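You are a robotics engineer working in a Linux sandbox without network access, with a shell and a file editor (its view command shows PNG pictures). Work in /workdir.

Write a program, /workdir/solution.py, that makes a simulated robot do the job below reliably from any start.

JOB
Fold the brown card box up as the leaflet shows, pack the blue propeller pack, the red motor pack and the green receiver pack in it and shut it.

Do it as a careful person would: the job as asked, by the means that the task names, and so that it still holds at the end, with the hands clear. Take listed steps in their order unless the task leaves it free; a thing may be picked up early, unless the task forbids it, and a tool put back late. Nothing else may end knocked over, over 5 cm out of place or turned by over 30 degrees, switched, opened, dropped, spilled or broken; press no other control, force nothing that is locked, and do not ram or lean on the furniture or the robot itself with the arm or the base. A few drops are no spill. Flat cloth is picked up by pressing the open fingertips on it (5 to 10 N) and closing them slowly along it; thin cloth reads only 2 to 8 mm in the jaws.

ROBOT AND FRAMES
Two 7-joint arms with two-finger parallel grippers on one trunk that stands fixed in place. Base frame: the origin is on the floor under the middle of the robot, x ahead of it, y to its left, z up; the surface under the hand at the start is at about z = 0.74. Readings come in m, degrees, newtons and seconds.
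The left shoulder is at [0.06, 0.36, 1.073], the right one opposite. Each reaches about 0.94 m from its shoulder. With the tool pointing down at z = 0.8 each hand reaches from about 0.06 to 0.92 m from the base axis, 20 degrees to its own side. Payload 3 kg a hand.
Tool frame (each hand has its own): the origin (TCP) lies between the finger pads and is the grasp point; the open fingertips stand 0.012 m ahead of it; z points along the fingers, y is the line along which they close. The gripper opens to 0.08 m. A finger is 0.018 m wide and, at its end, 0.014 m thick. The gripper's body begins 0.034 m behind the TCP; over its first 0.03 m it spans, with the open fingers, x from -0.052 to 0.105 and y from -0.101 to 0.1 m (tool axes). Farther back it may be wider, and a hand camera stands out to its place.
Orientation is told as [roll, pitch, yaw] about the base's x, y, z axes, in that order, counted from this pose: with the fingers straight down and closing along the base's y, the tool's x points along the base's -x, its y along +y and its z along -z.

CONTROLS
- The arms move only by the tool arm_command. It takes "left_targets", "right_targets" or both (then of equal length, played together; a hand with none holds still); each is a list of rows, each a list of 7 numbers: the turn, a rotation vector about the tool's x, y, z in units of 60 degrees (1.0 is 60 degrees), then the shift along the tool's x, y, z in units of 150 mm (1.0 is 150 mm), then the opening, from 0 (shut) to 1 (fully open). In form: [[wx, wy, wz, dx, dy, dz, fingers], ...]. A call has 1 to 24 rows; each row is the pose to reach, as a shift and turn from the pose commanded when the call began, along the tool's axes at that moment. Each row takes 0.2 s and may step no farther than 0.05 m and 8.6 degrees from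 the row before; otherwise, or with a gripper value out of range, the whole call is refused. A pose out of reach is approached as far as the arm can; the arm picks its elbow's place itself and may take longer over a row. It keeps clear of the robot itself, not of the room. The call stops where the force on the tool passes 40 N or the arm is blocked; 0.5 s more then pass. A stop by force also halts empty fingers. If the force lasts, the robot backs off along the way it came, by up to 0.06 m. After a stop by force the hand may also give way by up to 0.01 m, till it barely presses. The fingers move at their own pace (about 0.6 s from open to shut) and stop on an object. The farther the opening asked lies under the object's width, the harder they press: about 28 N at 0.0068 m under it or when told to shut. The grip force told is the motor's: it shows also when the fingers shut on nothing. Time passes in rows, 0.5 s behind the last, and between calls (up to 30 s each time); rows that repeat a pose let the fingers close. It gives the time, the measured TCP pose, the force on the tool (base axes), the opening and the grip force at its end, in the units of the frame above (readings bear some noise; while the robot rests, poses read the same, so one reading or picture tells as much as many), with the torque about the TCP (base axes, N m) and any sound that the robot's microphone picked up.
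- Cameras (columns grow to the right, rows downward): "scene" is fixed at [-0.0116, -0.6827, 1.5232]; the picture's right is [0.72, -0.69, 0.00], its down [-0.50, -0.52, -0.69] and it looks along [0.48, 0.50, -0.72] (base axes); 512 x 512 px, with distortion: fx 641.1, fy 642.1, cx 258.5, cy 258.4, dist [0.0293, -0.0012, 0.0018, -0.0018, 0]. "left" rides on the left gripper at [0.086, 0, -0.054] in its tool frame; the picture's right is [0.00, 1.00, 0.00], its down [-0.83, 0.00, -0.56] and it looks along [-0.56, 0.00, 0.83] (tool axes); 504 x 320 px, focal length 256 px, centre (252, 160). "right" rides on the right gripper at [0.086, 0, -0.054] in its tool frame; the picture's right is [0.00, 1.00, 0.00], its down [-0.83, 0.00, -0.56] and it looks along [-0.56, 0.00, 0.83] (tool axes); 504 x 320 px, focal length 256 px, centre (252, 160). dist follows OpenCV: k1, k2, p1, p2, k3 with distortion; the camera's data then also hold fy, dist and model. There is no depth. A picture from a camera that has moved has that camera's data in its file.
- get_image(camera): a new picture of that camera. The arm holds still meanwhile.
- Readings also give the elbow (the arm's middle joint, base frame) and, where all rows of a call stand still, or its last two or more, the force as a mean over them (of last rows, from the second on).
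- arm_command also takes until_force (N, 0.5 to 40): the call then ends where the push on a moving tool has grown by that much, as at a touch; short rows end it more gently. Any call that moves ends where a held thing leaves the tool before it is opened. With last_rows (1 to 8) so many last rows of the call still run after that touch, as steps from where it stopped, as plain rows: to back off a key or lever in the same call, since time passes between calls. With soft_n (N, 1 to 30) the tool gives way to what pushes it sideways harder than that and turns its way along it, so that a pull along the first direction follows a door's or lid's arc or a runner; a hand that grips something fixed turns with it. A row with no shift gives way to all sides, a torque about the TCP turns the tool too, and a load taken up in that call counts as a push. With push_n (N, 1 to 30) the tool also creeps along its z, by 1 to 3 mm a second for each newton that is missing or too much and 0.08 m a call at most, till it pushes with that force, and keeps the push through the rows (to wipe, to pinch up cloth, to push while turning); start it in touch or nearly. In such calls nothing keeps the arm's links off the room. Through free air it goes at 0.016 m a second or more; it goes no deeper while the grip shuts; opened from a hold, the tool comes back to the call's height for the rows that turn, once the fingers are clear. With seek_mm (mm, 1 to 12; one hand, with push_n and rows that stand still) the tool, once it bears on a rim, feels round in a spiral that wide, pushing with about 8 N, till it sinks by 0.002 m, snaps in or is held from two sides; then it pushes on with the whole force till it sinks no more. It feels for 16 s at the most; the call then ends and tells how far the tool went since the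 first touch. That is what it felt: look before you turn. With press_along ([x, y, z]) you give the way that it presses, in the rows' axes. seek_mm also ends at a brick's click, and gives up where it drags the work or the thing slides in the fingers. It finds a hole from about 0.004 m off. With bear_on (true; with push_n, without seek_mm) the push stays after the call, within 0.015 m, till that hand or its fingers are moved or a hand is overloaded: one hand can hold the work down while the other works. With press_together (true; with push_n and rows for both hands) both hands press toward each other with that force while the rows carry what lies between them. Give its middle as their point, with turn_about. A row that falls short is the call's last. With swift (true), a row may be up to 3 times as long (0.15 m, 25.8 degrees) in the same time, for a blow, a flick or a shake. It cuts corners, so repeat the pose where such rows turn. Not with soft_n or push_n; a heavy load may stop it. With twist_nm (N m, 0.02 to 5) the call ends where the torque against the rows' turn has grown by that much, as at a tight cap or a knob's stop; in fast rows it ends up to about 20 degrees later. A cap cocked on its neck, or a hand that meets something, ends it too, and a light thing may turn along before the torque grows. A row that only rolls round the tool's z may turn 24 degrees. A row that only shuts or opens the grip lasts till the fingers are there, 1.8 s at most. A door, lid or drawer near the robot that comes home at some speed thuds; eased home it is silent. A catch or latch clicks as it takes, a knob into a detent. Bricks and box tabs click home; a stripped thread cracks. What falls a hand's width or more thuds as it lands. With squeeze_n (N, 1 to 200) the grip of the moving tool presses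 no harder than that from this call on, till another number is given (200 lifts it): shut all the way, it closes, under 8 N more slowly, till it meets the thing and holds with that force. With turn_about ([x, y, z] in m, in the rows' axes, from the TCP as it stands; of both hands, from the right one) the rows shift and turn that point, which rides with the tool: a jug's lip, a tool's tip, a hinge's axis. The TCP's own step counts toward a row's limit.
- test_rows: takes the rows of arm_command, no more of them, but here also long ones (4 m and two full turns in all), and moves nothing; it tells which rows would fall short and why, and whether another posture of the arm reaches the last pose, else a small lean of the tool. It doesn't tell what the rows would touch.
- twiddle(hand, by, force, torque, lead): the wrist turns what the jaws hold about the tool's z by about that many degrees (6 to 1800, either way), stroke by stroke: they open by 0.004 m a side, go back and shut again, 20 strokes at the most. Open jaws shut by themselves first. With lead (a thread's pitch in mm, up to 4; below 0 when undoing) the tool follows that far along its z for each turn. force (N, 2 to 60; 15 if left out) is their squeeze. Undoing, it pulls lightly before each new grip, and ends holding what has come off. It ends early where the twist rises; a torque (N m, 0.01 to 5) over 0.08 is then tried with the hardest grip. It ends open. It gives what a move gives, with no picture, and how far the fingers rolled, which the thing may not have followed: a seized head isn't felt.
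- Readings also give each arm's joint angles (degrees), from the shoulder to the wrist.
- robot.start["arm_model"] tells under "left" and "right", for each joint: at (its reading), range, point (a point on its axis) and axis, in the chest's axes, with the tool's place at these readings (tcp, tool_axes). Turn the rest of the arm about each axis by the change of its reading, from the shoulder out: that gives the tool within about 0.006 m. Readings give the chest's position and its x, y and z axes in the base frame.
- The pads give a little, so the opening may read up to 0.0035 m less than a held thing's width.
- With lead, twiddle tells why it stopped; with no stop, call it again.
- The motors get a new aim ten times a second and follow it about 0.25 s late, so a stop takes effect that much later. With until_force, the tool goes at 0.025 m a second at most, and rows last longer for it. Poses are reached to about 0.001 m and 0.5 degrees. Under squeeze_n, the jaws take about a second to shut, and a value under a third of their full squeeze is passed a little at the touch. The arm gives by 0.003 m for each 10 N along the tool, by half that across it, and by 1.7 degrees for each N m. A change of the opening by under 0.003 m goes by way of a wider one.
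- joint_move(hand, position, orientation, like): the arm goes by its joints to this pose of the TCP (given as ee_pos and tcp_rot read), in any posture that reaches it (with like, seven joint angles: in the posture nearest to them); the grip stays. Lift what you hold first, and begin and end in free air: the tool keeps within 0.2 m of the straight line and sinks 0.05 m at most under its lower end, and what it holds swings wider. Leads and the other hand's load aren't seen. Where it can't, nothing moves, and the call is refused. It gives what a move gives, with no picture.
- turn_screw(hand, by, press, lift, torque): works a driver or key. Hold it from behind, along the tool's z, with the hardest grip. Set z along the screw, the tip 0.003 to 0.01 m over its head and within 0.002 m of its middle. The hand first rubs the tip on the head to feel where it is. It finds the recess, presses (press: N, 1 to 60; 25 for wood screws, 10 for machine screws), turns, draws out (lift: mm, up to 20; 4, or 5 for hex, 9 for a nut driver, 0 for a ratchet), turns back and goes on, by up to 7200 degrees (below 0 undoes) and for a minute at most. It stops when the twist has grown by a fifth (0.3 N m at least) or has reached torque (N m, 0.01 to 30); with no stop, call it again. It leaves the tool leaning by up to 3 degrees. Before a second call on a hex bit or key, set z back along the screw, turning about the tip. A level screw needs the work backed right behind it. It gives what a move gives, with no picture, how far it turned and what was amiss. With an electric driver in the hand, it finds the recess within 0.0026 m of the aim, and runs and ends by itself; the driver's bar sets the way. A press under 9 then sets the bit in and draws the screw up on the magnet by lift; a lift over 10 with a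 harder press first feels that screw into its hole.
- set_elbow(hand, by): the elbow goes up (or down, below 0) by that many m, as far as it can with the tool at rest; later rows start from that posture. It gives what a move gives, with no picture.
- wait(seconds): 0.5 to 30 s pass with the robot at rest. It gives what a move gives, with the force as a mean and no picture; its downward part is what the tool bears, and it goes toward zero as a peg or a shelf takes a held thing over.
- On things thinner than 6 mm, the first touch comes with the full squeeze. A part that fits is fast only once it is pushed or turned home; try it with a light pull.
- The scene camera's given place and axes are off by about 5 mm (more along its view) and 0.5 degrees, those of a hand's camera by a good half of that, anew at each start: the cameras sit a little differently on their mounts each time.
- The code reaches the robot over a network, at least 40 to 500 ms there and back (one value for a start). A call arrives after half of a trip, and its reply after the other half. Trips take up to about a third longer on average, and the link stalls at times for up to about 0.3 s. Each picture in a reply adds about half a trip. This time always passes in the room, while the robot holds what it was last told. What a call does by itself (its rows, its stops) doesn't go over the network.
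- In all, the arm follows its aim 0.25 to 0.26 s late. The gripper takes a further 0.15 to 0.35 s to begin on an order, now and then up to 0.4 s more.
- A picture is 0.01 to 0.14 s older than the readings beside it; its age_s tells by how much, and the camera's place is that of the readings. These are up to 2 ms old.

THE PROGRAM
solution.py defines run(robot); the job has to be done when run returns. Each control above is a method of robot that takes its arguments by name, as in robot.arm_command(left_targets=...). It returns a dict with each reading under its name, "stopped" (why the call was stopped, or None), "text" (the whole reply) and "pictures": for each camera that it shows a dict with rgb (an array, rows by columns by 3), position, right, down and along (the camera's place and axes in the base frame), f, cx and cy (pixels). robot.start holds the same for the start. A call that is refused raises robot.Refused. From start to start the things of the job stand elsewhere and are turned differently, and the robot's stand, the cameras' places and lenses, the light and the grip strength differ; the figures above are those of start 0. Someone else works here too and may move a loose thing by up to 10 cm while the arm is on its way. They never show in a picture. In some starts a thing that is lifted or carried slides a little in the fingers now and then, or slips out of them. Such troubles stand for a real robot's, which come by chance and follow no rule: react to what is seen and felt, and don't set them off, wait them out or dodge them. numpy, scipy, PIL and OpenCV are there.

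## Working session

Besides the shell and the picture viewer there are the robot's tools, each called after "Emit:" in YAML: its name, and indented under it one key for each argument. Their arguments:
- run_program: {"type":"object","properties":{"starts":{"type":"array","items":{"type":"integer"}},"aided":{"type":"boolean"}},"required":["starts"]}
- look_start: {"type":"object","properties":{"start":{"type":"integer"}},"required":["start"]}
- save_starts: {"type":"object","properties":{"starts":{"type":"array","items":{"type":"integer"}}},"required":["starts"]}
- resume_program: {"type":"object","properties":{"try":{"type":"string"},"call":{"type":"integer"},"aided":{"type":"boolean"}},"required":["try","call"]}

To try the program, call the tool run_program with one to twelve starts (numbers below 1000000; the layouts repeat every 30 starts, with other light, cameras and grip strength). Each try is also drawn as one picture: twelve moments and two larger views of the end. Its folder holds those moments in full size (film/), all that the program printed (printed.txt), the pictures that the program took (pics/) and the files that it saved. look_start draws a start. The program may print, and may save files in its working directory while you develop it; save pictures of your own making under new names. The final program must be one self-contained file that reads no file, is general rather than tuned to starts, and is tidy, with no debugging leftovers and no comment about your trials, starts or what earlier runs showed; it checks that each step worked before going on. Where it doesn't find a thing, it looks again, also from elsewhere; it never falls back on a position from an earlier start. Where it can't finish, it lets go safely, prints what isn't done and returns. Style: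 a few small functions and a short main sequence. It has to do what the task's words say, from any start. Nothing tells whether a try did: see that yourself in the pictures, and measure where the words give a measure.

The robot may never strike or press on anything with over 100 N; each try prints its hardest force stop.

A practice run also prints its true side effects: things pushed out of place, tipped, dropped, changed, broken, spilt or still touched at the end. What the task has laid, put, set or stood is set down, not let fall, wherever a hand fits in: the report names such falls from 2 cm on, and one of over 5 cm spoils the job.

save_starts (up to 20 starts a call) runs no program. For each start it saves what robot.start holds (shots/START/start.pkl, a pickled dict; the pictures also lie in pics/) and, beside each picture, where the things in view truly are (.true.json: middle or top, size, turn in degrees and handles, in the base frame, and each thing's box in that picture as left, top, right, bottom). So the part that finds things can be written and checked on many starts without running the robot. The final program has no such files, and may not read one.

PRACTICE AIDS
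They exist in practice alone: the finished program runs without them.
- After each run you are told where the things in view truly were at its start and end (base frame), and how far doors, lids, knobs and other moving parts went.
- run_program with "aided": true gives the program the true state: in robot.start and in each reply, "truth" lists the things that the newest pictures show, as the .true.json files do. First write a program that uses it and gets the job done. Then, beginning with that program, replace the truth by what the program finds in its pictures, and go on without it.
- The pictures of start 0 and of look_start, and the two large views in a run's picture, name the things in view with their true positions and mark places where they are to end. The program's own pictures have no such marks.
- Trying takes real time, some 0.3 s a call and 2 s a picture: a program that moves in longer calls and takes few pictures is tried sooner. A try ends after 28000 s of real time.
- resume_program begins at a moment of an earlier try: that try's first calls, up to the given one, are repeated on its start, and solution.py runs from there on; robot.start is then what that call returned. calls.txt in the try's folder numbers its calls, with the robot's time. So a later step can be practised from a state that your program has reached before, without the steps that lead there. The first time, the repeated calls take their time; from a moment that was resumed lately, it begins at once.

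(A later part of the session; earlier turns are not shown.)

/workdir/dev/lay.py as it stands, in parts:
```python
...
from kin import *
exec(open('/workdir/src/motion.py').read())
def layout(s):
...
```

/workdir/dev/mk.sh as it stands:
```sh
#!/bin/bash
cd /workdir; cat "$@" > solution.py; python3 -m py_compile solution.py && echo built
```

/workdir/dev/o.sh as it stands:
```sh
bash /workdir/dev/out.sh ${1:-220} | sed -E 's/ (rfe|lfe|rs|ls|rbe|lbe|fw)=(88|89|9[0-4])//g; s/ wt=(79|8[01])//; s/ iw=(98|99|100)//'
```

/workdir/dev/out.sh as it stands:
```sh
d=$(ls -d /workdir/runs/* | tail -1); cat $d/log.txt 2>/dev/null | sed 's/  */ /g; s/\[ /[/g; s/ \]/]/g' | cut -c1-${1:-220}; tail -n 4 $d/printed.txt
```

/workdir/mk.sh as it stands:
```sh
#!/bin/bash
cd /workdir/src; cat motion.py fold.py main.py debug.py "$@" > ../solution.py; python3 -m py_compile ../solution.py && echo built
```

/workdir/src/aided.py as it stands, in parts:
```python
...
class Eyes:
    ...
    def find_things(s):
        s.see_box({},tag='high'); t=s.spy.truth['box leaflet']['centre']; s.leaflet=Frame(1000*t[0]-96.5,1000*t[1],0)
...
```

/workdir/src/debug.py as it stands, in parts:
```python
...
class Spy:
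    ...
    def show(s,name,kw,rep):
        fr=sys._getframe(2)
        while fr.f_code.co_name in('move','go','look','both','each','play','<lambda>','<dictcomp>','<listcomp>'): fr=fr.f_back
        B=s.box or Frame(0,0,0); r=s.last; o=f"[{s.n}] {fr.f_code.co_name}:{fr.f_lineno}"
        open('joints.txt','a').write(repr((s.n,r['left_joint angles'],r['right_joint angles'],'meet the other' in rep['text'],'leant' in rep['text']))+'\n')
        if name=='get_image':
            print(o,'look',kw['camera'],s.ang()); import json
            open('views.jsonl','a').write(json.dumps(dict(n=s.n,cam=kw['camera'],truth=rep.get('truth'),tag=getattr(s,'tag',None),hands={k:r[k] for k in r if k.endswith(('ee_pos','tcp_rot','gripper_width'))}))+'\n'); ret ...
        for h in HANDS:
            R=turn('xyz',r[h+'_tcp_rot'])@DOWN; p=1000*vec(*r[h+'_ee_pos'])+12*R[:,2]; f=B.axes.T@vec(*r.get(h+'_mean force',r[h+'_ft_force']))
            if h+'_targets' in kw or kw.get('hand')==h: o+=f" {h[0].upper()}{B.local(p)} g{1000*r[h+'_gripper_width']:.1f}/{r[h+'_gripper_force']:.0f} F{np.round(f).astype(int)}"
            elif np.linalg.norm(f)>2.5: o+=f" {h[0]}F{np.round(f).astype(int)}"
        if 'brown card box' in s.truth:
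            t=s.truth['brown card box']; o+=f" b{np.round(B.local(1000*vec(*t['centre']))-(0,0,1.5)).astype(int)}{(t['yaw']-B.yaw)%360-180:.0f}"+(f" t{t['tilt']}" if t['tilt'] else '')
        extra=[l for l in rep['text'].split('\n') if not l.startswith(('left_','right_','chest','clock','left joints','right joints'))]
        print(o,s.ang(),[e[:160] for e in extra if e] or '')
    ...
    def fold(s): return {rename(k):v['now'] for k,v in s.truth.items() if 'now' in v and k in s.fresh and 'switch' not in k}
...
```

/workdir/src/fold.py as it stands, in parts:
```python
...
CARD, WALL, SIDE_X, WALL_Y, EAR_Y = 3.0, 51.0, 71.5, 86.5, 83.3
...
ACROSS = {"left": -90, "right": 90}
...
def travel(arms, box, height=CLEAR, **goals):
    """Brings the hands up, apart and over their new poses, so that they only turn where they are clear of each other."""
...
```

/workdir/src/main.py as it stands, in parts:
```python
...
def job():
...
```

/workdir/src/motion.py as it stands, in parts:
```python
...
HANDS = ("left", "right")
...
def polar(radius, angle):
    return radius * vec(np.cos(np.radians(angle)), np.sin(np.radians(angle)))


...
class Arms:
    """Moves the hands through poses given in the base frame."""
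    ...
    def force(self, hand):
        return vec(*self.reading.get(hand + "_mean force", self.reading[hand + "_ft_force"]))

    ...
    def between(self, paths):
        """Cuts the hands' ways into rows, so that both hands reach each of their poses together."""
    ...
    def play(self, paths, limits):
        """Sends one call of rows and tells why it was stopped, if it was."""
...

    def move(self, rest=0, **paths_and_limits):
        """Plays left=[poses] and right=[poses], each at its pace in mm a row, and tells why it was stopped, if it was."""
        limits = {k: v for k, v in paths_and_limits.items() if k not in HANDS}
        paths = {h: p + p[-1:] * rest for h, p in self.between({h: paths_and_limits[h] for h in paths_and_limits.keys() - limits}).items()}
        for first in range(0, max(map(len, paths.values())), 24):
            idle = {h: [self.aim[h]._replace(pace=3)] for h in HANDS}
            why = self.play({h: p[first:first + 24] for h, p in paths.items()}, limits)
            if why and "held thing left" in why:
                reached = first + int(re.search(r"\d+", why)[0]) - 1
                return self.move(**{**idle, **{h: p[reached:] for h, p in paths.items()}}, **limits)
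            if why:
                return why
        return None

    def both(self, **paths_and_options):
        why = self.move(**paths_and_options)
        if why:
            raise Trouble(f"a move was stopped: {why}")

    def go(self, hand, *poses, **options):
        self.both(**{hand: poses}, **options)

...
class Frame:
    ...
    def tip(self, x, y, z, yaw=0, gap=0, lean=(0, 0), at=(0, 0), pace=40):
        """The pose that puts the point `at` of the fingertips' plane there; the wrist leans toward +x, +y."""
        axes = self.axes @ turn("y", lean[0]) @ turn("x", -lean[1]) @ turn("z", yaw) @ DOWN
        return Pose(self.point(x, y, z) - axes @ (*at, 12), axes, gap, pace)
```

```bash
cd /workdir; for s in 3 19 2 10 15 23 27; do echo "== $s"; grep "lock_front" runs/089_start$s/log.txt | head -14 | sed -E 's/  +/ /g; s/\[ /[/g; s/ \]/]/g; s/ (rfe|lfe|rs|ls|rbe|lbe)=(88|89|9[0-4])//g; s/lock_front://; s/.stops so far[^,]*,[^,]*N.//' | cut -c1-170 | awk 'NR>=2 && NR<=11'; done
```

```text
== 3
[146] 330 L[-0.5 131.2 91.3] g60.0/0 F[0 1 1] rF[-2 -1 15] b[0 0 0]1 ls=81 iw=5 wt=22 fw=79 rs=82 
[147] 331 L[0.3 69.2 58.5] g59.7/0 F[-1 2 4] rF[-2 0 14] b[0 0 0]1 ls=82 lfe=102 iw=40 wt=48 fw=92 rfe=104 rs=82 
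[148] 334 L[2.1 69.5 24.4] g36.3/5 F[-2 3 26] rF[-1 0 10] b[0 0 0]1 ls=84 iw=104 wt=34 fw=91 rs=84 
[149] 334 L[1.7 83.5 16.8] g8.8/39 F[1 3 7] rF[-1 1 7] b[0 0 0]1 iw=122 wt=58 fw=91 
[150] 338 L[2.3 83.1 10.8] g9.6/7 F[-3 7 19] rF[0 0 6] b[0 0 0]1 iw=119 wt=60 fw=90 rbe=95 
[151] 338 L[2.4 83.2 10.7] g8.8/39 F[-1 6 19] rF[0 0 7] b[0 0 0]1 iw=119 wt=60 fw=90 rbe=95 
[152] 338 L[2.5 83.1 10.5] g9.4/9 F[-3 7 23] rF[0 0 6] b[0 0 0]1 iw=118 wt=62 fw=90 rbe=95 
[153] 338 L[2.6 83.1 10.5] g8.7/39 F[-2 8 23] rF[0 1 6] b[0 -1 0]1 iw=117 wt=62 fw=90 rbe=95 
[154] 338 L[2.6 82.9 10.3] g9.2/6 F[-2 7 23] rF[0 0 6] b[0 -1 0]1 iw=115 wt=65 fw=90 rbe=95 
[155] 339 L[1.4 82.6 10.5] g28.5/0 F[2 0 4] rF[-1 0 7] b[0 -1 0]1 iw=104 wt=63 fw=90 rbe=95 
== 19
[129] 330 L[-0.9 131.1 91.] g59.4/0 F[-1 2 1] rF[-3 0 11] b[0 0 0]-0 ls=83 rs=83 iw=5 wt=21 fw=80 
[130] 331 L[-0.7 69.8 58.4] g59.4/0 F[2 1 3] rF[-2 0 12] b[0 0 0]-0 ls=84 rs=83 rfe=102 iw=31 wt=57 fw=92 lfe=103 
[131] 334 L[-1.2 70.5 14.9] g36.5/2 F[1 -3 4] rF[-2 0 9] b[1 0 0]-0 ls=85 rs=85 iw=100 wt=43 fw=88 
[132] 334 L[-0.6 85.2 11.9] g9.0/28 F[0 3 0] rF[0 0 7] b[2 2 0]1 iw=121 wt=58 fw=90 
[133] 338 L[0.5 84.4 10.5] g9.3/9 F[-5 8 19] rF[1 -1 6] b[2 1 0]-0 iw=119 wt=61 fw=90 
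[134] 338 L[0.6 84.1 10.5] g9.0/28 F[-6 8 19] rF[1 0 5] b[2 1 0]-0 iw=118 wt=61 fw=90 
[135] 338 L[0.9 84. 10.3] g9.2/10 F[-5 7 22] rF[1 0 6] b[2 0 0]-0 iw=116 wt=63 fw=90 
[136] 338 L[1.2 84.2 10.1] g9.2/28 F[-5 8 22] rF[1 -1 5] b[2 0 0]-0 iw=115 wt=65 fw=90 
[137] 338 L[1.3 83.7 9.6] g10.1/6 F[-3 8 21] rF[1 0 5] b[2 0 0]-0 iw=109 wt=70 fw=90 
[138] 339 L[0.4 83.2 9.9] g28.4/0 F[1 1 3] rF[0 0 6] b[2 0 0]-0 iw=108 wt=71 fw=90 
== 2
[134] 330 L[-0.5 131.4 90.4] g60.0/0 F[0 1 -1] rF[-3 0 12] b[0 0 0]0 ls=85 fw=80 wt=21 rs=84 iw=4 
[135] 331 L[0.1 69.2 57.4] g60.2/0 F[-2 0 4] rF[-2 1 12] b[0 0 0]0 ls=85 lfe=96 fw=91 wt=62 rs=84 iw=27 rfe=98 
[136] 334 L[0. 71.3 12.9] g36.1/1 F[1 -3 2] rF[-3 0 11] b[0 0 0]0 ls=86 fw=88 wt=49 rs=86 iw=96 
[137] 334 L[0.6 84.8 12.1] g9.1/24 F[0 3 0] rF[-1 -1 8] b[1 2 0]0 fw=90 wt=59 iw=121 
[138] 338 L[1.3 84.2 10.6] g9.0/9 F[-7 9 27] rF[0 0 7] b[1 1 0]0 fw=90 wt=63 iw=116 
[139] 338 L[1.3 84.1 10.5] g9.0/26 F[-5 8 26] rF[-1 0 7] b[2 1 0]0 fw=90 wt=64 iw=116 
[140] 338 L[1.6 84. 10.1] g9.4/9 F[-5 9 28] rF[0 0 7] b[2 1 0]0 fw=90 wt=69 iw=111 
[141] 338 L[1.9 84.1 9.6] g9.2/26 F[-5 8 28] rF[0 0 7] b[2 1 0]0 fw=90 wt=70 iw=110 
[142] 338 L[2. 83.6 9.1] g9.8/6 F[-3 6 26] rF[-1 0 7] b[2 1 0]0 fw=90 wt=76 iw=104 
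[143] 339 L[0.9 83.5 8.8] g28.0/0 F[1 0 3] rF[-1 0 7] b[2 1 0]0 fw=90 wt=80 iw=99 ['heard: click, click']
== 10
[166] 330 L[-0.2 130.6 90.] g59.4/0 F[0 1 1] rF[0 -1 14] b[0 0 0]-0 ls=85 fw=80 rs=86 iw=5 wt=21 []
[167] 331 L[-0.4 68.3 56.7] g59.4/0 F[1 1 2] rF[0 0 14] b[0 0 0]-0 ls=86 lfe=97 fw=91 rs=87 iw=22 wt=67 []
[168] 334 L[-0.3 71.5 13.1] g35.9/1 F[0 -2 1] rF[-1 0 13] b[0 0 0]-0 ls=86 fw=88 rs=87 iw=87 wt=60 []
[169] 334 L[-0. 82. 12.5] g9.4/6 F[0 0 -1] rF[1 0 5] b[0 -2 0]-0 lbe=96 rbe=95 fw=90 iw=119 wt=61 [, 'stopped in row 10 (left hand): the held thing left the tool; the com
[170] 334 L[-0.2 82.9 12.7] g8.7/35 F[1 -1 0] R[0.6 -80.9 46.8] g24.7/0 F[0 1 13] b[0 -1 0]-0 t1 fw=90 iw=119 wt=60 []
[171] 338 L[-0.1 82.7 10.3] g9.2/9 F[-5 6 22] rF[0 0 13] b[0 -1 0]-0 fw=90 iw=115 wt=65 []
[172] 338 L[-0. 82.6 10.3] g8.6/36 F[-5 6 20] rF[0 0 13] b[0 -1 0]-0 fw=90 iw=115 wt=65 []
[173] 338 L[0.4 82.7 9.3] g9.4/9 F[-5 9 24] rF[0 0 13] b[0 -1 0]-0 fw=90 iw=105 wt=75 []
[174] 338 L[0.5 82.7 8.9] g9.1/36 F[-4 9 24] rF[-1 0 13] b[0 -1 0]-0 fw=90 iw=102 wt=79 []
[175] 338 L[0.6 82.2 8.8] g9.7/6 F[-4 8 22] rF[-1 0 13] b[0 -1 0]-0 fw=90 iw=100 wt=80 ['heard: click, click', ]
== 15
[191] 330 L[-0.9 130. 91.2] g59.7/0 F[0 1 0] rF[0 0 14] b[0 0 0]0 ls=87 fw=79 wt=24 iw=5 []
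[192] 331 L[-0.3 67.9 57.7] g59.9/1 F[1 -2 3] rF[-1 -1 11] b[1 0 0]0 fw=90 wt=70 iw=18 []
[193] 334 L[-0.8 71.2 13.7] g36.2/2 F[0 -1 1] rF[-1 -1 11] b[1 1 0]0 fw=88 wt=85 iw=62 []
[194] 334 L[-0.8 83.5 13.8] g8.9/38 F[0 3 1] rF[-1 -1 12] b[1 1 0]0 fw=90 wt=69 iw=111 []
[195] 338 L[0.2 83.5 9.] g9.4/9 F[-1 8 21] rF[0 -1 11] b[1 0 0]0 fw=90 wt=78 iw=102 []
[196] 338 L[0.2 83.4 8.9] g9.2/38 F[-1 8 22] rF[0 -1 11] b[1 0 0]0 fw=90 wt=79 iw=101 []
[197] 338 L[0.2 83.2 8.8] g9.4/9 F[-1 9 24] rF[0 -1 11] b[1 0 0]0 fw=90 wt=80 iw=100 ['heard: click, click', ]
[198] 339 L[-1.4 82.6 8.9] g28.3/0 F[0 1 1] rF[0 -1 11] b[1 0 0]0 fw=90 wt=80 iw=99 []
== 23
[133] 330 L[-0.1 129. 91.6] g60.1/0 F[0 0 -1] rF[-2 -1 17] b[0 0 0]0 ls=86 rs=85 fw=82 wt=15 rfe=96 iw=11 
[134] 331 L[-0.1 68.5 56.] g60.1/0 F[1 1 3] rF[-2 -1 16] b[0 0 0]0 ls=86 rs=85 fw=91 wt=67 lfe=97 rfe=97 iw=24 
[135] 334 L[-0.6 71.9 12.2] g36.4/1 F[0 -2 1] rF[-1 -1 15] b[0 0 0]0 ls=86 rs=86 fw=88 wt=57 iw=90 
[136] 334 L[-0.3 81.6 12.2] g11.7/0 F[0 -1 0] rF[-1 1 6] b[1 0 1]0 fw=90 wt=58 rbe=97 iw=118 ['stopped in row 10 (left hand): the held thing left the tool; the commanded 
[137] 334 L[0.1 82.2 12.8] g9.0/35 F[0 -6 0] R[0.8 -81.1 47.2] g25.5/0 F[-2 0 17] b[1 -1 1]0 fw=90 wt=60 rbe=96 iw=120 
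[138] 338 L[0.7 82.5 9.5] g9.3/9 F[-4 4 24] rF[-1 1 14] b[1 -1 0]0 fw=90 wt=71 rbe=95 iw=109 
[139] 338 L[0.7 82.5 9.4] g9.2/35 F[-3 3 23] rF[-1 0 14] b[1 -1 0]0 fw=90 wt=72 rbe=95 iw=108 
[140] 338 L[0.6 82.6 8.4] g9.5/9 F[-4 5 27] rF[0 0 13] b[1 -1 0]0 fw=90 wt=81 rbe=95 iw=100 ['heard: click, click']
[141] 339 L[0.5 82.9 8.6] g28.2/0 F[0 -2 5] rF[-1 0 13] b[1 -1 0]0 fw=90 wt=81 rbe=95 iw=98 
== 27
[176] 330 L[1.3 131.4 91.8] g59.9/0 F[0 1 1] rF[-1 -1 14] b[1 0 0]-0 rs=85 ls=85 iw=9 fw=77 wt=23 []
[177] 331 L[-1.2 67.4 56.] g59.9/0 F[0 1 3] rF[-1 -1 13] b[1 0 0]-0 rs=85 ls=85 rfe=97 iw=26 fw=91 wt=65 lfe=97 []
[178] 334 L[-1.2 71.3 11.8] g36.1/1 F[1 -2 1] rF[0 -1 12] b[1 0 0]-0 rs=86 ls=86 iw=92 fw=88 wt=54 []
[179] 334 L[-1.2 82.5 11.4] g31.5/24 F[0 -4 0] rF[-1 -1 12] b[1 10 0]-0 rbe=80 lbe=78 rs=86 ls=86 iw=104 fw=89 wt=46 []
[180] 338 L[-1.1 81.7 10.9] g33.8/9 F[-6 6 23] rF[1 -2 10] b[1 10 0]-0 rbe=79 lbe=78 rs=87 ls=87 iw=94 fw=88 wt=55 []
[181] 338 L[1.3 84.8 10.9] g18.3/22 F[-7 11 25] rF[1 -2 9] b[2 6 0]-0 rbe=83 lbe=82 rs=87 ls=87 iw=110 fw=89 wt=58 []
[182] 338 L[2.2 84.3 10.3] g15.7/9 F[-5 14 28] rF[1 -2 7] b[2 5 0]-1 rbe=85 lbe=85 iw=105 fw=90 wt=66 []
[183] 338 L[3.2 84.3 9.5] g9.1/27 F[-4 12 26] rF[1 -2 8] b[3 1 0]-1 iw=106 fw=90 wt=74 [, 'stopped in row 2 (left hand): the force on the tool passed its limit at 40 N (t
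[190] 329 R[0.9 -82. 45.] g27.9/0 F[-4 -1 22] b[2 0 0]0 rbe=72 lbe=84 rs=68 iw=62 fw=51 wt=36 []
[191] 330 L[1.6 132.8 90.6] g60.0/0 F[0 0 0] rF[-1 -1 15] b[4 0 0]0 rbe=72 lbe=84 rs=64 iw=62 fw=51 wt=36 []
```

```bash
cd /workdir; python3 - <<'E'
s=open('/workdir/src/motion.py').read()
i=s.index("    def move("); j=s.index("    def both(")
s=s[:i]+'''    def move(self, rest=0, spare=2, **paths_and_limits):
        """Plays left=[poses] and right=[poses], each at its pace in mm a row, and tells why it was stopped, if it was.

        After a jolt that has passed, both hands take up their poses again and the move goes on.
        """
        limits = {k: v for k, v in paths_and_limits.items() if k not in HANDS}
        paths = self.between({h: p for h, p in paths_and_limits.items() if h in HANDS})
        paths = {h: p + p[-1:] * rest for h, p in paths.items()}
        for first in range(0, max(map(len, paths.values())), 24):
            before = {h: [self.aim[h]._replace(pace=3)] for h in HANDS}
            why = self.play({h: p[first:first + 24] for h, p in paths.items()}, limits)
            if why and spare and re.search(r"held thing left|limit at 4[01] N", why):
                row = re.search(r"row (\\d+)", why)
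                reached = first + max(0, int(row[1]) - 2) if row else first
                again = {h: [p[reached]._replace(pace=3), *p[reached + 1:]] for h, p in paths.items()}
                return self.move(spare=spare - 1, **{**before, **again}, **limits)
            if why:
                return why
        return None

'''+s[j:]
open('/workdir/src/motion.py','w').write(s)
s=open('/workdir/src/debug.py').read()
s=s.replace("'chest','clock',","'chest','clock','stops so far',")
open('/workdir/src/debug.py','w').write(s)
s=open('/workdir/src/aided.py').read()
s+='''def resumed(robot,upto):
    arms=Arms(Spy(robot)); eyes=Eyes(arms); steps=job()
    for st in steps[:upto]: eyes.fold.update(st.expect)
    eyes.find_things(); return arms,eyes,steps
'''
open('/workdir/src/aided.py','w').write(s)
E
cat > src/t7.py <<'E'
def lock_front(arms, box):
    """Rolls the front wall over the ears and presses its tabs home, while the right hand holds the side walls upright."""
    def jaws(inner, outer, z, pace=8):
        return box.tip(0, (inner + outer) / 2, z, 0, outer - inner, pace=pace)

    def leading(y, z):
        return jaws(y + 14, y + 74, z)

    def on_ears(z, gap, pace=4):
        return box.tip(0, -81, z + 1, ACROSS["right"], gap, (0, -20), pace=pace)

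    travel(arms, box, 110, left=leading(165, 0), right=on_ears(0, 80))
    arms.go("right", on_ears(72, 80, 15), *map(on_ears, np.linspace(65, 43, 14), np.linspace(80, 26, 14)), rest=3)
    arms.go("right", on_ears(40, 26, 2), rest=2)
    arms.go("right", on_ears(37, 26, 2), rest=2)
    arms.go("left", leading(165, 85), leading(143, 80), *[leading(*(WALL_Y, 1.5) + polar(107 - a / 5, a)) for a in range(55, 91, 7)], rest=1)
    arms.go("left", *[leading(*p) for p in ((75, 90), (62, 89), (50, 87), (40, 83), (31, 76), (27, 69), (26, 64))], rest=1)
    arms.go("left", jaws(40, 70, 64), rest=2)
    for z in (56,52,48,44): arms.go("left", jaws(40, 70, z, 3), rest=2)
    arms.go("left", jaws(40, 70, 63, 4), jaws(40, 98, 63), rest=2)
    for step in ((40,98,55),(41.5, 95, 48), (45, 93, 41), (50, 91, 35), (54, 90, 28), (54, 90, 20), (54, 90, 13),(59, 90, 13), (64, 90, 13), (69, 90, 13), (74, 89, 13), (78.3, 88.5, 13)):
        arms.go("left", jaws(*step), rest=2)
    arms.clicks = 0
    for z in (8,4,0,-3):
        if arms.clicks < 2 and arms.force("left")[2]<29:
            arms.go("left", jaws(78.3, 88.5, z, 1.5), rest=3)
    arms.go("left", jaws(69, 97, 8), rest=3, squeeze_n=200)
def run(robot):
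    arms,eyes,steps=resumed(robot,10); lock_front(arms,eyes.box)
E
./mk.sh aided.py t7.py; for s in 3 19 27; do grep -B4 -m1 "lock_front" runs/089_start$s/log.txt | cut -c1-120; done
```

```text
built
[142] see_box:777 look left ls=63 lbe=90 lfe=90 iw=4 wt=18 fw=46 rbe=90 rfe=90
[143] see_box:777 look right ls=63 lbe=90 lfe=90 iw=4 wt=18 fw=46 rbe=90 rfe=90
frame [ 469.6 -166.3  740. ] -1.5 {'g': array([ 70., 295.]), 'r': array([225., 289.]), 'b': array([-85., 307.])}
[144] travel:174 L[ -0.2 208.5 110.7] g59.7/0 F[0 0 0] R[ -0.9 -81.  110.9] g80.2/0 F[0 0 0] b[0 0 0]1 ls=63 lbe=90 lfe=
[145] lock_front:329 R[  1.6 -81.   49.6] g24.6/0 F[-4  1 15] b[0 0 0]1 ls=81 lbe=91 lfe=90 iw=4 wt=18 fw=46 rbe=91 rfe=
[125] see_box:777 look left lbe=90 rbe=89 ls=63 rfe=90 iw=4 wt=17 fw=47 lfe=91
[126] see_box:777 look right lbe=90 rbe=89 ls=63 rfe=90 iw=4 wt=17 fw=47 lfe=91
frame [ 518.8 -137.3  740. ] -0.7 {'g': array([127., 363.]), 'r': array([ 98., 259.]), 'b': array([-15., 335.])}
[127] travel:174 L[ -1.3 210.3 110. ] g59.8/0 F[1 0 0] R[  0.6 -81.4 110.9] g79.8/0 F[ 0 -1  0] b[0 0 0]-0 lbe=90 rbe=89
[128] lock_front:329 R[  1.5 -80.9  50.1] g24.5/0 F[-4 -1 12] b[0 0 0]-0 lbe=90 rbe=90 ls=83 rs=83 rfe=90 iw=4 wt=17 fw=
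[172] see_box:777 look left rbe=89 lbe=89 ls=63 rfe=89 iw=6 fw=41 wt=16 lfe=88
[173] see_box:777 look right rbe=89 lbe=89 ls=63 rfe=89 iw=6 fw=41 wt=16 lfe=88
frame [ 424.9 -243.6  740. ] -2.0 {'g': array([168., 247.]), 'r': array([218., 302.]), 'b': array([136., 322.])}
[174] travel:174 L[ -2.3 209.1 109.6] g60.1/0 F[-1  0  0] R[  0.1 -84.  109. ] g80.0/0 F[ 0  0 -1] b[0 0 0]-0 rbe=89 lbe
[175] lock_front:329 R[  1.  -78.8  49.7] g23.6/0 F[-2 -1 14] b[1 0 0]-0 rbe=90 lbe=89 rs=85 ls=85 rfe=89 iw=6 fw=41 wt=
```

Emit:
resume_program:
  try: "089_start3"
  call: 143
  aided: true

```text
start 3: the program crashed; ended at 312 s after 2 calls; force stops 0; side effects: none; picture: runs/090_start3/film.png
truly, at the start (base frame, m): brown card box middle [0.489, -0.171, 0.741], turned 156.0 degrees; blue propeller pack middle [0.393, 0.143, 0.749], turned -132.0 degrees; brown card box inside top [0.489, -0.173, 0.743], turned 156.0 degrees; red motor pack middle [0.453, 0.06, 0.75], turned -4.0 degrees; green receiver pack middle [0.548, 0.127, 0.748], turned 104.0 degrees; box leaflet middle [0.749, -0.163, 0.873], turned -90.0 degrees; label carton middle [0.783, -0.225, 1.249], turned -94.0 degrees; lamp strip carton middle [0.783, -0.317, 1.262], turned -87.0 degrees; brown card box left side middle [0.579, -0.21, 0.741], turned to -0.0 degrees (shut 90.0, open 0.0); connector carton middle [0.783, -0.407, 1.24], turned -92.0 degrees; brown card box left back ear middle [0.534, -0.312, 0.741], turned to 0.0 degrees (shut 90.0, open 0.0); brown card box left front ear middle [0.623, -0.107, 0.741], turned to -0.0 degrees (shut 90.0, open 0.0); brown card box inner wall middle [0.557, -0.016, 0.741], turned to -0.0 degrees (shut 90.0, open 0.0); brown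 card box back wall middle [0.445, -0.274, 0.741], turned to -0.0 degrees (shut 90.0, open 0.0); brown card box wall top middle [0.546, -0.042, 0.741], turned to -0.0 degrees (shut 90.0, open 0.0); brown card box front wall middle [0.534, -0.068, 0.741], turned to -0.0 degrees (shut 90.0, open 0.0)
truly, at the end (base frame, m): brown card box middle [0.47, -0.167, 0.741], turned 178.0 degrees; blue propeller pack middle [0.393, 0.143, 0.749], turned -132.0 degrees; brown card box inside top [0.47, -0.169, 0.743], turned 178.0 degrees; green receiver pack middle [0.548, 0.127, 0.748], turned 104.0 degrees; brown card box inner wall middle [0.474, -0.032, 0.808], turned to 4.8 degrees (shut 90.0, open 0.0); brown card box wall top middle [0.474, -0.043, 0.781], turned to 17.2 degrees (shut 90.0, open 0.0); brown card box left front ear middle [0.53, -0.085, 0.778], turned to 89.9 degrees (shut 90.0, open 0.0); brown card box front wall middle [0.473, -0.063, 0.76], turned to 46.0 degrees (shut 90.0, open 0.0); brown card box right front ear middle [0.414, -0.082, 0.778], turned to 90.5 degrees (shut 90.0, open 0.0); brown card box left back ear middle [0.526, -0.252, 0.777], turned to 89.7 degrees (shut 90.0, open 0.0); brown card box lid middle [0.464, -0.386, 0.742], turned to -0.3 degrees (shut 90.0, open 0.0); brown card box left lid wing middle [0.551, -0.392, 0.742], turned to 0.3 degrees (shut 90.0, open 0.0); brown card box back wall middle [0.467, -0.279, 0.742], turned to 0.3 degrees (shut 90.0, open 0.0); brown card box right back ear middle [0.409, -0.249, 0.778], turned to 89.6 degrees (shut 90.0, open 0.0); brown card box left side middle [0.553, -0.169, 0.764], turned to 63.1 degrees (shut 90.0, open 0.0); brown card box right side middle [0.386, -0.165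, 0.764], turned to 60.4 degrees (shut 90.0, open 0.0)
truly, parts that move: brown card box left side turns from 90 (shut) to 0 (open) degrees: -0 at the start, -0 to 126.2 on the way, 63.1 at the end; brown card box left back ear turns from 90 (shut) to 0 (open) degrees: 0 at the start, 0 to 166 on the way, 89.7 at the end; brown card box left front ear turns from 90 (shut) to 0 (open) degrees: -0 at the start, -0 to 166.4 on the way, 89.9 at the end; brown card box inner wall turns from 90 (shut) to 0 (open) degrees: -0 at the start, -0 to 15.8 on the way, 4.8 at the end; brown card box back wall turns from 90 (shut) to 0 (open) degrees: -0 at the start, -0.5 to 0.3 on the way, 0.3 at the end; brown card box wall top turns from 90 (shut) to 0 (open) degrees: -0 at the start, -0.2 to 37 on the way, 17.2 at the end; brown card box front wall turns from 90 (shut) to 0 (open) degrees: -0 at the start, -0.7 to 95.4 on the way, 46 at the end; brown card box right back ear turns from 90 (shut) to 0 (open) degrees: 0 at the start, 0 to 166.9 on the way, 89.6 at the end
Traceback (most recent call last):
  File "solution.py", line 821, in run
    arms,eyes,steps=resumed(robot,10); lock_front(arms,eyes.box)
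                    ~~~~~~~^^^^^^^^^^
  File "solution.py", line 792, in resumed
    eyes.find_things(); return arms,eyes,steps
    ~~~~~~~~~~~~~~~~^^
  File "solution.py", line 779, in find_things
    s.see_box({},tag='high'); t=s.spy.truth['box leaflet']['centre']; s.leaflet=Frame(1000*t[0]-96.5,1000*t[1],0)
                                ~~~~~~~~~~~^^^^^^^^^^^^^^^
KeyError: 'box leaflet'
```

```bash
cd /workdir; bash dev/o.sh 200; for s in 27 15 23; do echo == $s; grep "^frame" runs/089_start$s/log.txt | cut -c1-34 | sed 's/frame//; s/740. *//' | uniq | tr '\n' ' '; echo; done
```

```text
[1] see_box:783 look left iw=5 wt=17 fw=46 ls=63
[2] see_box:783 look right iw=5 wt=17 fw=46 ls=63
frame [470.5 -166.7 740.] -1.6 {'g': array([69., 296.]), 'r': array([225., 290.]), 'b': array([-86., 307.])}
  File "solution.py", line 779, in find_things
    s.see_box({},tag='high'); t=s.spy.truth['box leaflet']['centre']; s.leaflet=Frame(1000*t[0]-96.5,1000*t[1],0)
                                ~~~~~~~~~~~^^^^^^^^^^^^^^^
KeyError: 'box leaflet'
== 27
 [ 471.4 -250.6  ] 1.8 {  [ 441.  -254.6  ] 2.5 {  [ 417.4 -253.4  ] -0.3   [ 413.6 -156.6  ] 1.1 {  [ 411.3 -158.   ] 0.6 {  [ 415.6 -158.4  ] 0.2 {  [ 415.4 -158.6  ] 0.3 {  [ 416.6 -158.6  ] -0.2   [ 416.8 -159.   ] -0.1   [ 416.9 -158.9  ] -0.3   [ 416.8 -158.6  ] -0.4   [ 426.9 -176.4  ] -2.1   [ 424.9 -243.6  ] -2.0   [ 428.8 -210.4  ] -2.0   [ 438.1 -212.5  ] -0.1   [ 446.6 -214.4  ] -0.3  
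== 15
 [ 385.  -247.3  ] -6.7   [ 385.  -247.2  ] -6.7   [ 365.6 -247.   ] -0.2   [367.2 -92.6 ] -0.1 {'g  [364.3 -94.  ] -0.9 {'g  [367.9 -93.4 ] -1.3 {'g  [367.9 -93.6 ] -1.3 {'g  [367.8 -93.5 ] -1.4 {'g  [368.1 -94.4 ] -1.3 {'g  [368.3 -94.4 ] -1.4 {'g  [368.1 -94.1 ] -1.3 {'g  [367.8 -94.5 ] -1.4 {'g  [367.3 -94.7 ] -1.5 {'g  [367.1 -94.6 ] -1.3 {'g  [367.9 -94.8 ] -1.3 {'g  [365.3  14.6 ] 0.3 {'g'  [365.6  13.4 ] -0.3 {'g  [365.9  13.7 ] 0.1 {'g'  [367.1  13.7 ] -0.7 {'g  [367.3  13.7 ] -0.9 {'g  [365.9  15.3 ] -0.8 {'g  [365.8  15.5 ] -0.8 {'g  [368.2  16.3 ] -2.0 {'g  [418.1   5.4 ] -10.0 {'  [498.9 -19.7 ] -23.6 {' 
== 23
 [401.4 -66.2 ] 6.4 {'g'  [376. -83. ] 3.3 {'g': a  [366.3 -80.6 ] -0.4 {'g  [364.4 -81.6 ] -1.0 {'g  [370.8 -80.4 ] -1.4 {'g  [370.3 -80.5 ] -1.4 {'g  [371.3 -80.5 ] -1.4 {'g  [371.4 -80.7 ] -1.5 {'g  [371.3 -80.7 ] -1.7 {'g  [370.9 -80.3 ] -1.5 {'g  [370.9 -81.8 ] -1.3 {'g  [372.3 -82.6 ] -1.2 {'g  [364.2  14.8 ] -0.0 {'g  [364.8  13.7 ] -0.7 {'g  [368.6  13.7 ] -1.0 {'g  [368.6  14.7 ] -1.5 {'g  [371.7  13.6 ] -2.1 {'g  [371.8  14.2 ] -2.1 {'g  [371.8  14.4 ] -2.0 {'g  [371.8  14.6 ] -2.1 {'g  [374.8  15.  ] -2.0 {'g  [461.1  -7.7 ] -16.9 {'  [462.   -7.9 ] -17.0 {'  [459.4 -10.8 ] -16.3 {'  [459.9 -10.2 ] -16.1 {'  [461.1  -1.8 ] -15.9 {'  [462.7   3.7 ] -15.7 {' 
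```

```bash
cd /workdir; ls; ls src dev; wc -l src/*.py; cat mk.sh
```

```text
__pycache__
dev
mk.sh
old
parts.py
pics
runs
shots
solution.py
src
start0
dev:
e1.py
e10.py
e11.py
e12.py
e13.py
e14.py
e15.py
e16.py
e17.py
e18.py
e19.py
e2.py
e20.py
e21.py
e22.py
e23.py
e24.py
e3.py
e4.py
e5.py
e6.py
e7.py
e8.py
e9.py
kin.py
l.sh
lay.py
lib.py
lib2.py
lib3.py
mk.sh
mock.py
mont.py
o.sh
out.sh
s1.py
s2.py
s3.py
scanshow.py
short.py
tr.sh
vis.py

src:
aided.py
debug.py
fold.py
main.py
motion.py
scan.py
t1.py
t2.py
t3.py
t4.py
t5.py
t6.py
t7.py
   22 src/aided.py
   52 src/debug.py
  302 src/fold.py
  271 src/main.py
  145 src/motion.py
   43 src/scan.py
   12 src/t1.py
   13 src/t2.py
   21 src/t3.py
   21 src/t4.py
   31 src/t5.py
    8 src/t6.py
   29 src/t7.py
  970 total
#!/bin/bash
cd /workdir/src; cat motion.py fold.py main.py debug.py "$@" > ../solution.py; python3 -m py_compile ../solution.py && echo built
```

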